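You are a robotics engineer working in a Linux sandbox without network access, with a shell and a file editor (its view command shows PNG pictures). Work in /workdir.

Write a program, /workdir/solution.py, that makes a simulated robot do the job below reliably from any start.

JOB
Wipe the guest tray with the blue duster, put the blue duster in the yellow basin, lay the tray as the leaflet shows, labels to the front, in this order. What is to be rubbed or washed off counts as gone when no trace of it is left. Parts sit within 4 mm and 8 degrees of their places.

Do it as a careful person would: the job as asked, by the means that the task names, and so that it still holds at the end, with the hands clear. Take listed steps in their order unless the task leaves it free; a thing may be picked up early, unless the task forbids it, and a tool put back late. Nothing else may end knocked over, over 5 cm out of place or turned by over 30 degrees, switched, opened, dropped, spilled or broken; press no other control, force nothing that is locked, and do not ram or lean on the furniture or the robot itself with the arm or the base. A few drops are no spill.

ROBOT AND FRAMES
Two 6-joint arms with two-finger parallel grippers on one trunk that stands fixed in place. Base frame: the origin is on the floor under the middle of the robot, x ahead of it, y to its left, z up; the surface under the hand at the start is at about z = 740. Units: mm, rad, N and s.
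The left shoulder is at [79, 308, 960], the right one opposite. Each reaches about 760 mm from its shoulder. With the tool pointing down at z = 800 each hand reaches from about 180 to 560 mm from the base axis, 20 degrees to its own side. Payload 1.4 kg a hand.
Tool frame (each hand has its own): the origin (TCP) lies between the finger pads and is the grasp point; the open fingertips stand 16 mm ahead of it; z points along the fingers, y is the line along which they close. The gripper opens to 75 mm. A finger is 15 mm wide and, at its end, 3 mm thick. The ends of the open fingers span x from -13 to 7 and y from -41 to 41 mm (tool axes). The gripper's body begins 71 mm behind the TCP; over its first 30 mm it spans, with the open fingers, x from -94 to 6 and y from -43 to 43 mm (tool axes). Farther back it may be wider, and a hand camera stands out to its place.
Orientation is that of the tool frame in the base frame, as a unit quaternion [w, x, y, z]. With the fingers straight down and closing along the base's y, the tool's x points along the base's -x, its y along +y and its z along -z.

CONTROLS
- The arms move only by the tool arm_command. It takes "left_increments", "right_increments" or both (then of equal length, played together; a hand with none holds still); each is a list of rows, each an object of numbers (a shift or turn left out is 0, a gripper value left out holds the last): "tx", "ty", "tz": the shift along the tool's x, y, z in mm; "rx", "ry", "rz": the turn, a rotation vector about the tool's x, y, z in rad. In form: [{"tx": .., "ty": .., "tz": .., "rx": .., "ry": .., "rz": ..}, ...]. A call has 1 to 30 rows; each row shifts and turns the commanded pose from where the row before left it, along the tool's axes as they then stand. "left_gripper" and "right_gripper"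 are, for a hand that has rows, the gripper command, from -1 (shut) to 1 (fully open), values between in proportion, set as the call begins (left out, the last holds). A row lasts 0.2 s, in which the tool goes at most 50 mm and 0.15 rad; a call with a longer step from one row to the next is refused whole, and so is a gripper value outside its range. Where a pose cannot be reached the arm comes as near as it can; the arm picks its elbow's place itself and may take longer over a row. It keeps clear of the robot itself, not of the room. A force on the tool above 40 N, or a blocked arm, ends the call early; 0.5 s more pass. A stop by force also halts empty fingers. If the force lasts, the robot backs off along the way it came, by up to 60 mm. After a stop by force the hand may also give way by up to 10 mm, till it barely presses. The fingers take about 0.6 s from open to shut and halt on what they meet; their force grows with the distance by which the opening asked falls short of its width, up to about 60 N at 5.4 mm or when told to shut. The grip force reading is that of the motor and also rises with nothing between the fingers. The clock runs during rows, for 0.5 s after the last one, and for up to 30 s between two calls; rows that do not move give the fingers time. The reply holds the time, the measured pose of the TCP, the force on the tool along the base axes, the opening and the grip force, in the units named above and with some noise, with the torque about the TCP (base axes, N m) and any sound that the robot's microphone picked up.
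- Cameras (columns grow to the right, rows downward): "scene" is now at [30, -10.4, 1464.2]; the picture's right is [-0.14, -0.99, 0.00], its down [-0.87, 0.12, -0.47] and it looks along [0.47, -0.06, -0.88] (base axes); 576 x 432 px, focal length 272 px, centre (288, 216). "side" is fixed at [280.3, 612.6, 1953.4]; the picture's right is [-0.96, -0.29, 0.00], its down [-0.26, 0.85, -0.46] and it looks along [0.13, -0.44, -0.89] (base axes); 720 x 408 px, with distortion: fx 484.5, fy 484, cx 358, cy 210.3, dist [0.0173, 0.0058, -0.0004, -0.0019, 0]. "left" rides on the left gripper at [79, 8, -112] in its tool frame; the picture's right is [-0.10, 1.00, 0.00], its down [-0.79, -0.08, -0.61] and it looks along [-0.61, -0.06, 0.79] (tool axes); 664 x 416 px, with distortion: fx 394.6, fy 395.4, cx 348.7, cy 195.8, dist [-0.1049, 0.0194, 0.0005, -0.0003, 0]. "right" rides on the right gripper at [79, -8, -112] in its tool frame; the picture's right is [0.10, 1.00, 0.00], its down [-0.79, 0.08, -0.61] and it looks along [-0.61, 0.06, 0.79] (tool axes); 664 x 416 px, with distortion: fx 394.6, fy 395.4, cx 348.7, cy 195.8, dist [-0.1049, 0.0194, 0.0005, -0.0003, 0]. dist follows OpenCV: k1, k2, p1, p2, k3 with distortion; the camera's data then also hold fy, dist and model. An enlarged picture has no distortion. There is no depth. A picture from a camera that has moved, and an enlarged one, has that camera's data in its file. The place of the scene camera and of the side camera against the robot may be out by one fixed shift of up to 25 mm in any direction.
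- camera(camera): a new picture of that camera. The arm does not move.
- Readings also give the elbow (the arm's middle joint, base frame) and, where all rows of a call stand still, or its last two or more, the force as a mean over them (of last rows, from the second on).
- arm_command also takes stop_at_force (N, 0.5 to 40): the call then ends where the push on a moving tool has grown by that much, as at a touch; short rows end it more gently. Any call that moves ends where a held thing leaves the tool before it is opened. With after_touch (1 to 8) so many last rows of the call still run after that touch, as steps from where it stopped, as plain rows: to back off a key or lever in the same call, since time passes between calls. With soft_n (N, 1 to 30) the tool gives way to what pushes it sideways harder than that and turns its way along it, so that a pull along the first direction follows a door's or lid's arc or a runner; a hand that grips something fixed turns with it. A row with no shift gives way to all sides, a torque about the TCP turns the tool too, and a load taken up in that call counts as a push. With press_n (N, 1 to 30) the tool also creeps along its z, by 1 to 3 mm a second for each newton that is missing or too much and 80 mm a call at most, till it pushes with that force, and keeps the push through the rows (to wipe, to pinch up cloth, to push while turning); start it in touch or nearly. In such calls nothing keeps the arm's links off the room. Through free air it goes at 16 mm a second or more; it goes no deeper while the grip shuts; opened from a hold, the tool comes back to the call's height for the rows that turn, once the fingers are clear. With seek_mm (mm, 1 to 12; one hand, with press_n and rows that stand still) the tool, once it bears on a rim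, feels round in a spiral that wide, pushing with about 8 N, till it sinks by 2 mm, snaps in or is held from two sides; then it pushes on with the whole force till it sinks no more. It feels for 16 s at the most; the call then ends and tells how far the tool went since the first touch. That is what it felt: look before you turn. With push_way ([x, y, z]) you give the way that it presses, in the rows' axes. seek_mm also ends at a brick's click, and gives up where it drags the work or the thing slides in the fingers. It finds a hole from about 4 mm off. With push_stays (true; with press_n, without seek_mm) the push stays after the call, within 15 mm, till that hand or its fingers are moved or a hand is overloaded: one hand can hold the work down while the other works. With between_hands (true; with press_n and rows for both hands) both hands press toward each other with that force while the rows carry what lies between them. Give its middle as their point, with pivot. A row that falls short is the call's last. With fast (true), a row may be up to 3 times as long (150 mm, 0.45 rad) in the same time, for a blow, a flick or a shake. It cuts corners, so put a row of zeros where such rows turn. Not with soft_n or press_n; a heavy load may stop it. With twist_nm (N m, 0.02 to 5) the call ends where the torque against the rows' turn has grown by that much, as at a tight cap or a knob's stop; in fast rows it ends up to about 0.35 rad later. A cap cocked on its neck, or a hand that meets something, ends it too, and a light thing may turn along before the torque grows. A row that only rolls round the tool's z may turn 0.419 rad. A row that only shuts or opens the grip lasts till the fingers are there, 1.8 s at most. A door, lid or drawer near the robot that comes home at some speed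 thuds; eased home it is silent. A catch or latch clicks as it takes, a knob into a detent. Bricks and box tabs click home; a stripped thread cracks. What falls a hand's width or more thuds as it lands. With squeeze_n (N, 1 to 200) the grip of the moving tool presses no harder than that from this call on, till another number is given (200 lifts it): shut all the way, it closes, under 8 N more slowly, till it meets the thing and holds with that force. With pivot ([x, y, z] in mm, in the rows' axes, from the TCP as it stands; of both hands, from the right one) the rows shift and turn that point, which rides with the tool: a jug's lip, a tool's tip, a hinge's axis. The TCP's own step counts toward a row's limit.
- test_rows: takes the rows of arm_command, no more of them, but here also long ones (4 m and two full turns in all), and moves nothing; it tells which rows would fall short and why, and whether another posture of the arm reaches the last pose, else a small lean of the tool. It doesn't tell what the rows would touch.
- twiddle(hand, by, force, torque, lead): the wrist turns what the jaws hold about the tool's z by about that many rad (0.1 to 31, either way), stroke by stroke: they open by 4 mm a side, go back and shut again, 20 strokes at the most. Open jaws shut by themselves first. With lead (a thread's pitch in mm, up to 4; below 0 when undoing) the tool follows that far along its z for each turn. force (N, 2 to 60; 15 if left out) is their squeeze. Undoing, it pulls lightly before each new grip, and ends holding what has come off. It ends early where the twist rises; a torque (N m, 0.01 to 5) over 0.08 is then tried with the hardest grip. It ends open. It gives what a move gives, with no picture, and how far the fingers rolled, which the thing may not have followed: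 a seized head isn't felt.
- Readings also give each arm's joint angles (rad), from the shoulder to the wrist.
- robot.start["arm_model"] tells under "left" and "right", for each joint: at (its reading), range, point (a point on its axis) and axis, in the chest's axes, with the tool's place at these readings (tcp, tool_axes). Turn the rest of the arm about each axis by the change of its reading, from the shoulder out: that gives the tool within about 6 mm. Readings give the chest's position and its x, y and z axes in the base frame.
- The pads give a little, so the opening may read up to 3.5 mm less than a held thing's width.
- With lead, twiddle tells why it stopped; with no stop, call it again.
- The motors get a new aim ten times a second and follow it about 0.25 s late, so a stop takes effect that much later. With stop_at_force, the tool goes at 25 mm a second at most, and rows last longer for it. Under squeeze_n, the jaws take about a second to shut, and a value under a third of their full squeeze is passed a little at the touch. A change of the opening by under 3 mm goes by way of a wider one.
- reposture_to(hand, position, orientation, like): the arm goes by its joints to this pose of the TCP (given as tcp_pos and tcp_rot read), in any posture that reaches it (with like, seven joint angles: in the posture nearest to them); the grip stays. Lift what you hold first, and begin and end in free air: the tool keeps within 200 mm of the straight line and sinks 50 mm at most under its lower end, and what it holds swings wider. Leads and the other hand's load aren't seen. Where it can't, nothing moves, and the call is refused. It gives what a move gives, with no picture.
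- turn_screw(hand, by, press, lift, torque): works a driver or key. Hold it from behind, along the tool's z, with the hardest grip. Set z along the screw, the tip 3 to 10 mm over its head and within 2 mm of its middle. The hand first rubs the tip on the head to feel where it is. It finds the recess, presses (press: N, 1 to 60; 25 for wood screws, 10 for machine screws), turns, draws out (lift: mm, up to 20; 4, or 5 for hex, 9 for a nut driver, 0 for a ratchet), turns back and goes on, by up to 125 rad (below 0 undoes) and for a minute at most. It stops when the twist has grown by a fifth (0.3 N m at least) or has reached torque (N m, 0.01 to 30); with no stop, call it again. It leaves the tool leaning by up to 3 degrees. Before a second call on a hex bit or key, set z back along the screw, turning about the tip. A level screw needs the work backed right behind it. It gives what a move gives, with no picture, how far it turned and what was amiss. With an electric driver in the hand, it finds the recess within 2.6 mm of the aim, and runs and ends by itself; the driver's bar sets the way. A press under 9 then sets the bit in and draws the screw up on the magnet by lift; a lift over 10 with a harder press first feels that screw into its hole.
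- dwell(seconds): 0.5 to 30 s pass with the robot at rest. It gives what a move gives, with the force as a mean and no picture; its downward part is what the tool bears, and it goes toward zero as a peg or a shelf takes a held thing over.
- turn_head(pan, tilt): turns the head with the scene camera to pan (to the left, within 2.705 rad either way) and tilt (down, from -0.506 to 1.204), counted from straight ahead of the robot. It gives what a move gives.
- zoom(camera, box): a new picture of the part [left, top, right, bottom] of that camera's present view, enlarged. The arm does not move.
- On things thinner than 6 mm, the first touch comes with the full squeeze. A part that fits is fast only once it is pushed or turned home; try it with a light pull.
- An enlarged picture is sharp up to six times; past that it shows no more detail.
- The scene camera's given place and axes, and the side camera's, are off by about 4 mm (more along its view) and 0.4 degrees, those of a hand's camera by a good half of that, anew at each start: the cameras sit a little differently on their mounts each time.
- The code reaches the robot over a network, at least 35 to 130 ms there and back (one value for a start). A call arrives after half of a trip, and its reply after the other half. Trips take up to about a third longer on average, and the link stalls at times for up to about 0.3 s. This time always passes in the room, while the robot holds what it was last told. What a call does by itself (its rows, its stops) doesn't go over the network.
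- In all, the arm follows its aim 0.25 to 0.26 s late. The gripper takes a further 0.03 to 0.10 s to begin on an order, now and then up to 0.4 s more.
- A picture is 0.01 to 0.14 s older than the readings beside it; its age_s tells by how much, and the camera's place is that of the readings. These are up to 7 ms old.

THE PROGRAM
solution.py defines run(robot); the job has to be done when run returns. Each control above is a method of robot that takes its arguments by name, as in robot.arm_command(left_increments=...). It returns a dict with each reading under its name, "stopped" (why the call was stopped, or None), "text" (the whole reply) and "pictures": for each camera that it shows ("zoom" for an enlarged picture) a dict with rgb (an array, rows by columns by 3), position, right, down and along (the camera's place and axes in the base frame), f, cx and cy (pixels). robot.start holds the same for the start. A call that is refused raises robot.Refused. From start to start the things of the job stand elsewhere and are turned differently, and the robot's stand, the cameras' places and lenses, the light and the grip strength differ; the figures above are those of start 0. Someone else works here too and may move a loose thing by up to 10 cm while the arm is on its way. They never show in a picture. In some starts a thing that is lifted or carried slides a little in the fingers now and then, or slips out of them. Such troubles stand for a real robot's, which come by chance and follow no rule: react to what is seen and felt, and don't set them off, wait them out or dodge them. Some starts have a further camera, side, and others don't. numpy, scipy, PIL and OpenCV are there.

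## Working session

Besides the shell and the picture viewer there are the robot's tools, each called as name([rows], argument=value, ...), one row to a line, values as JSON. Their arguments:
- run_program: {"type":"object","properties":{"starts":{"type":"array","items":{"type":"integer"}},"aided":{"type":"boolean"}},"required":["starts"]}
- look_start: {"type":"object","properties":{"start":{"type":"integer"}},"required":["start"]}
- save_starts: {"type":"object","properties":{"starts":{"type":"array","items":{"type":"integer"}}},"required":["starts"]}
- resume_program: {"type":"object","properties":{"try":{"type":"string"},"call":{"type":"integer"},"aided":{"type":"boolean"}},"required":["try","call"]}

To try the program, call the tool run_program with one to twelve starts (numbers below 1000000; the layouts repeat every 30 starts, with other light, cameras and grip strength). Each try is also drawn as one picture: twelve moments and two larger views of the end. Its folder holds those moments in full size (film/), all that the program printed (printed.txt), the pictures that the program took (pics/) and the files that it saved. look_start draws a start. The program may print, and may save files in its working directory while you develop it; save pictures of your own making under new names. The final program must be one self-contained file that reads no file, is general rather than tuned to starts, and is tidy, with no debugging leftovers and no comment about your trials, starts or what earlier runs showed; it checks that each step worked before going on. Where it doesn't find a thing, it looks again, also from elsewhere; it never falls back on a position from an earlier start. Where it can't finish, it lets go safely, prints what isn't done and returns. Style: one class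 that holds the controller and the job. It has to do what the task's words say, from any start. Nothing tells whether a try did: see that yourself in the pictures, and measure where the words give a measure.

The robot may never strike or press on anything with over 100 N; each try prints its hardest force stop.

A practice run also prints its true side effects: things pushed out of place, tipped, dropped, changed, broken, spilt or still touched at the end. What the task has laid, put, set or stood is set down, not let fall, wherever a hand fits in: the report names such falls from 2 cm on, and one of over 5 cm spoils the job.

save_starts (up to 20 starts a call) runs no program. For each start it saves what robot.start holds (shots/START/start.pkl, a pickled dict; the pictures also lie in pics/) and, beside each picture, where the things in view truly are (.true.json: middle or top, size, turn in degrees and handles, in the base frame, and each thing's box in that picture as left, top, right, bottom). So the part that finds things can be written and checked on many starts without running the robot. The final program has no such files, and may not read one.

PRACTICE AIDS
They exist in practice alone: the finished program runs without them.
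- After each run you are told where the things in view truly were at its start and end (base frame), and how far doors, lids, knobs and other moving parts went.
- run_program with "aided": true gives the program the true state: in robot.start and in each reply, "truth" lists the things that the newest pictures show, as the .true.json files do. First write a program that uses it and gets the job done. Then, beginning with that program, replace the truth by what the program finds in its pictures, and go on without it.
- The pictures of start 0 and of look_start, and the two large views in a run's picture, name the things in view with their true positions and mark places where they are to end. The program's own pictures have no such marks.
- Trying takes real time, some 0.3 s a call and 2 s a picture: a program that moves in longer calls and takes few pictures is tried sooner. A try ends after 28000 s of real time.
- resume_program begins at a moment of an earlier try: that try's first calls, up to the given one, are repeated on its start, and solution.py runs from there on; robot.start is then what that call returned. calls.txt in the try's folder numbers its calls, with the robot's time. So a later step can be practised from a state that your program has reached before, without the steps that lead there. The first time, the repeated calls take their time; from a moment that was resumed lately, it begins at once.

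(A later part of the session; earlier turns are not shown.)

View /workdir/tmp/c.png

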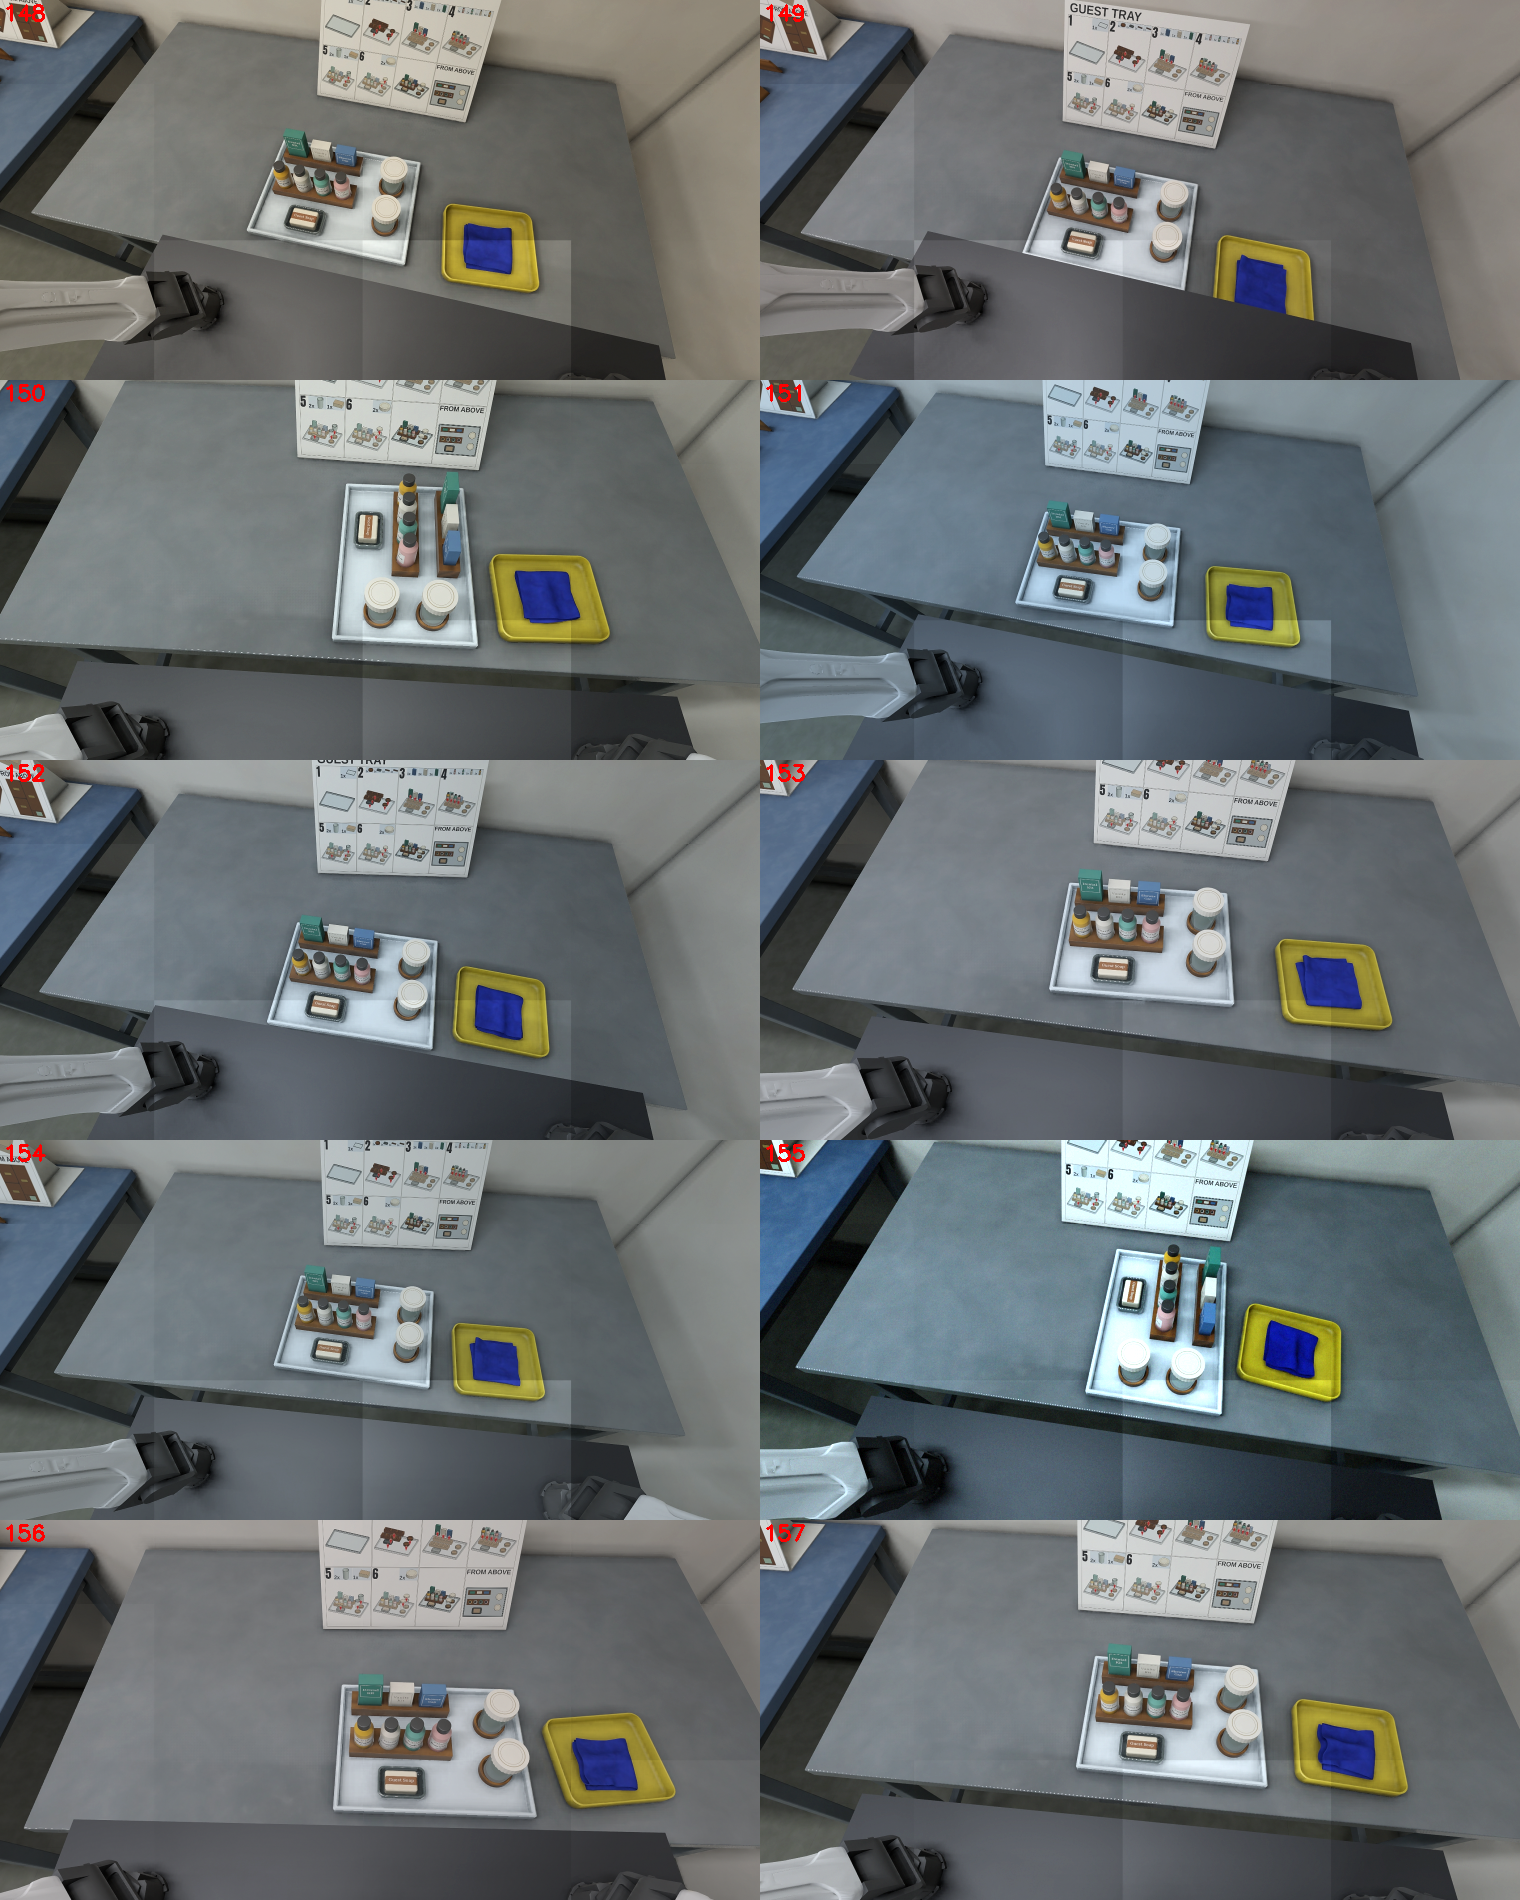

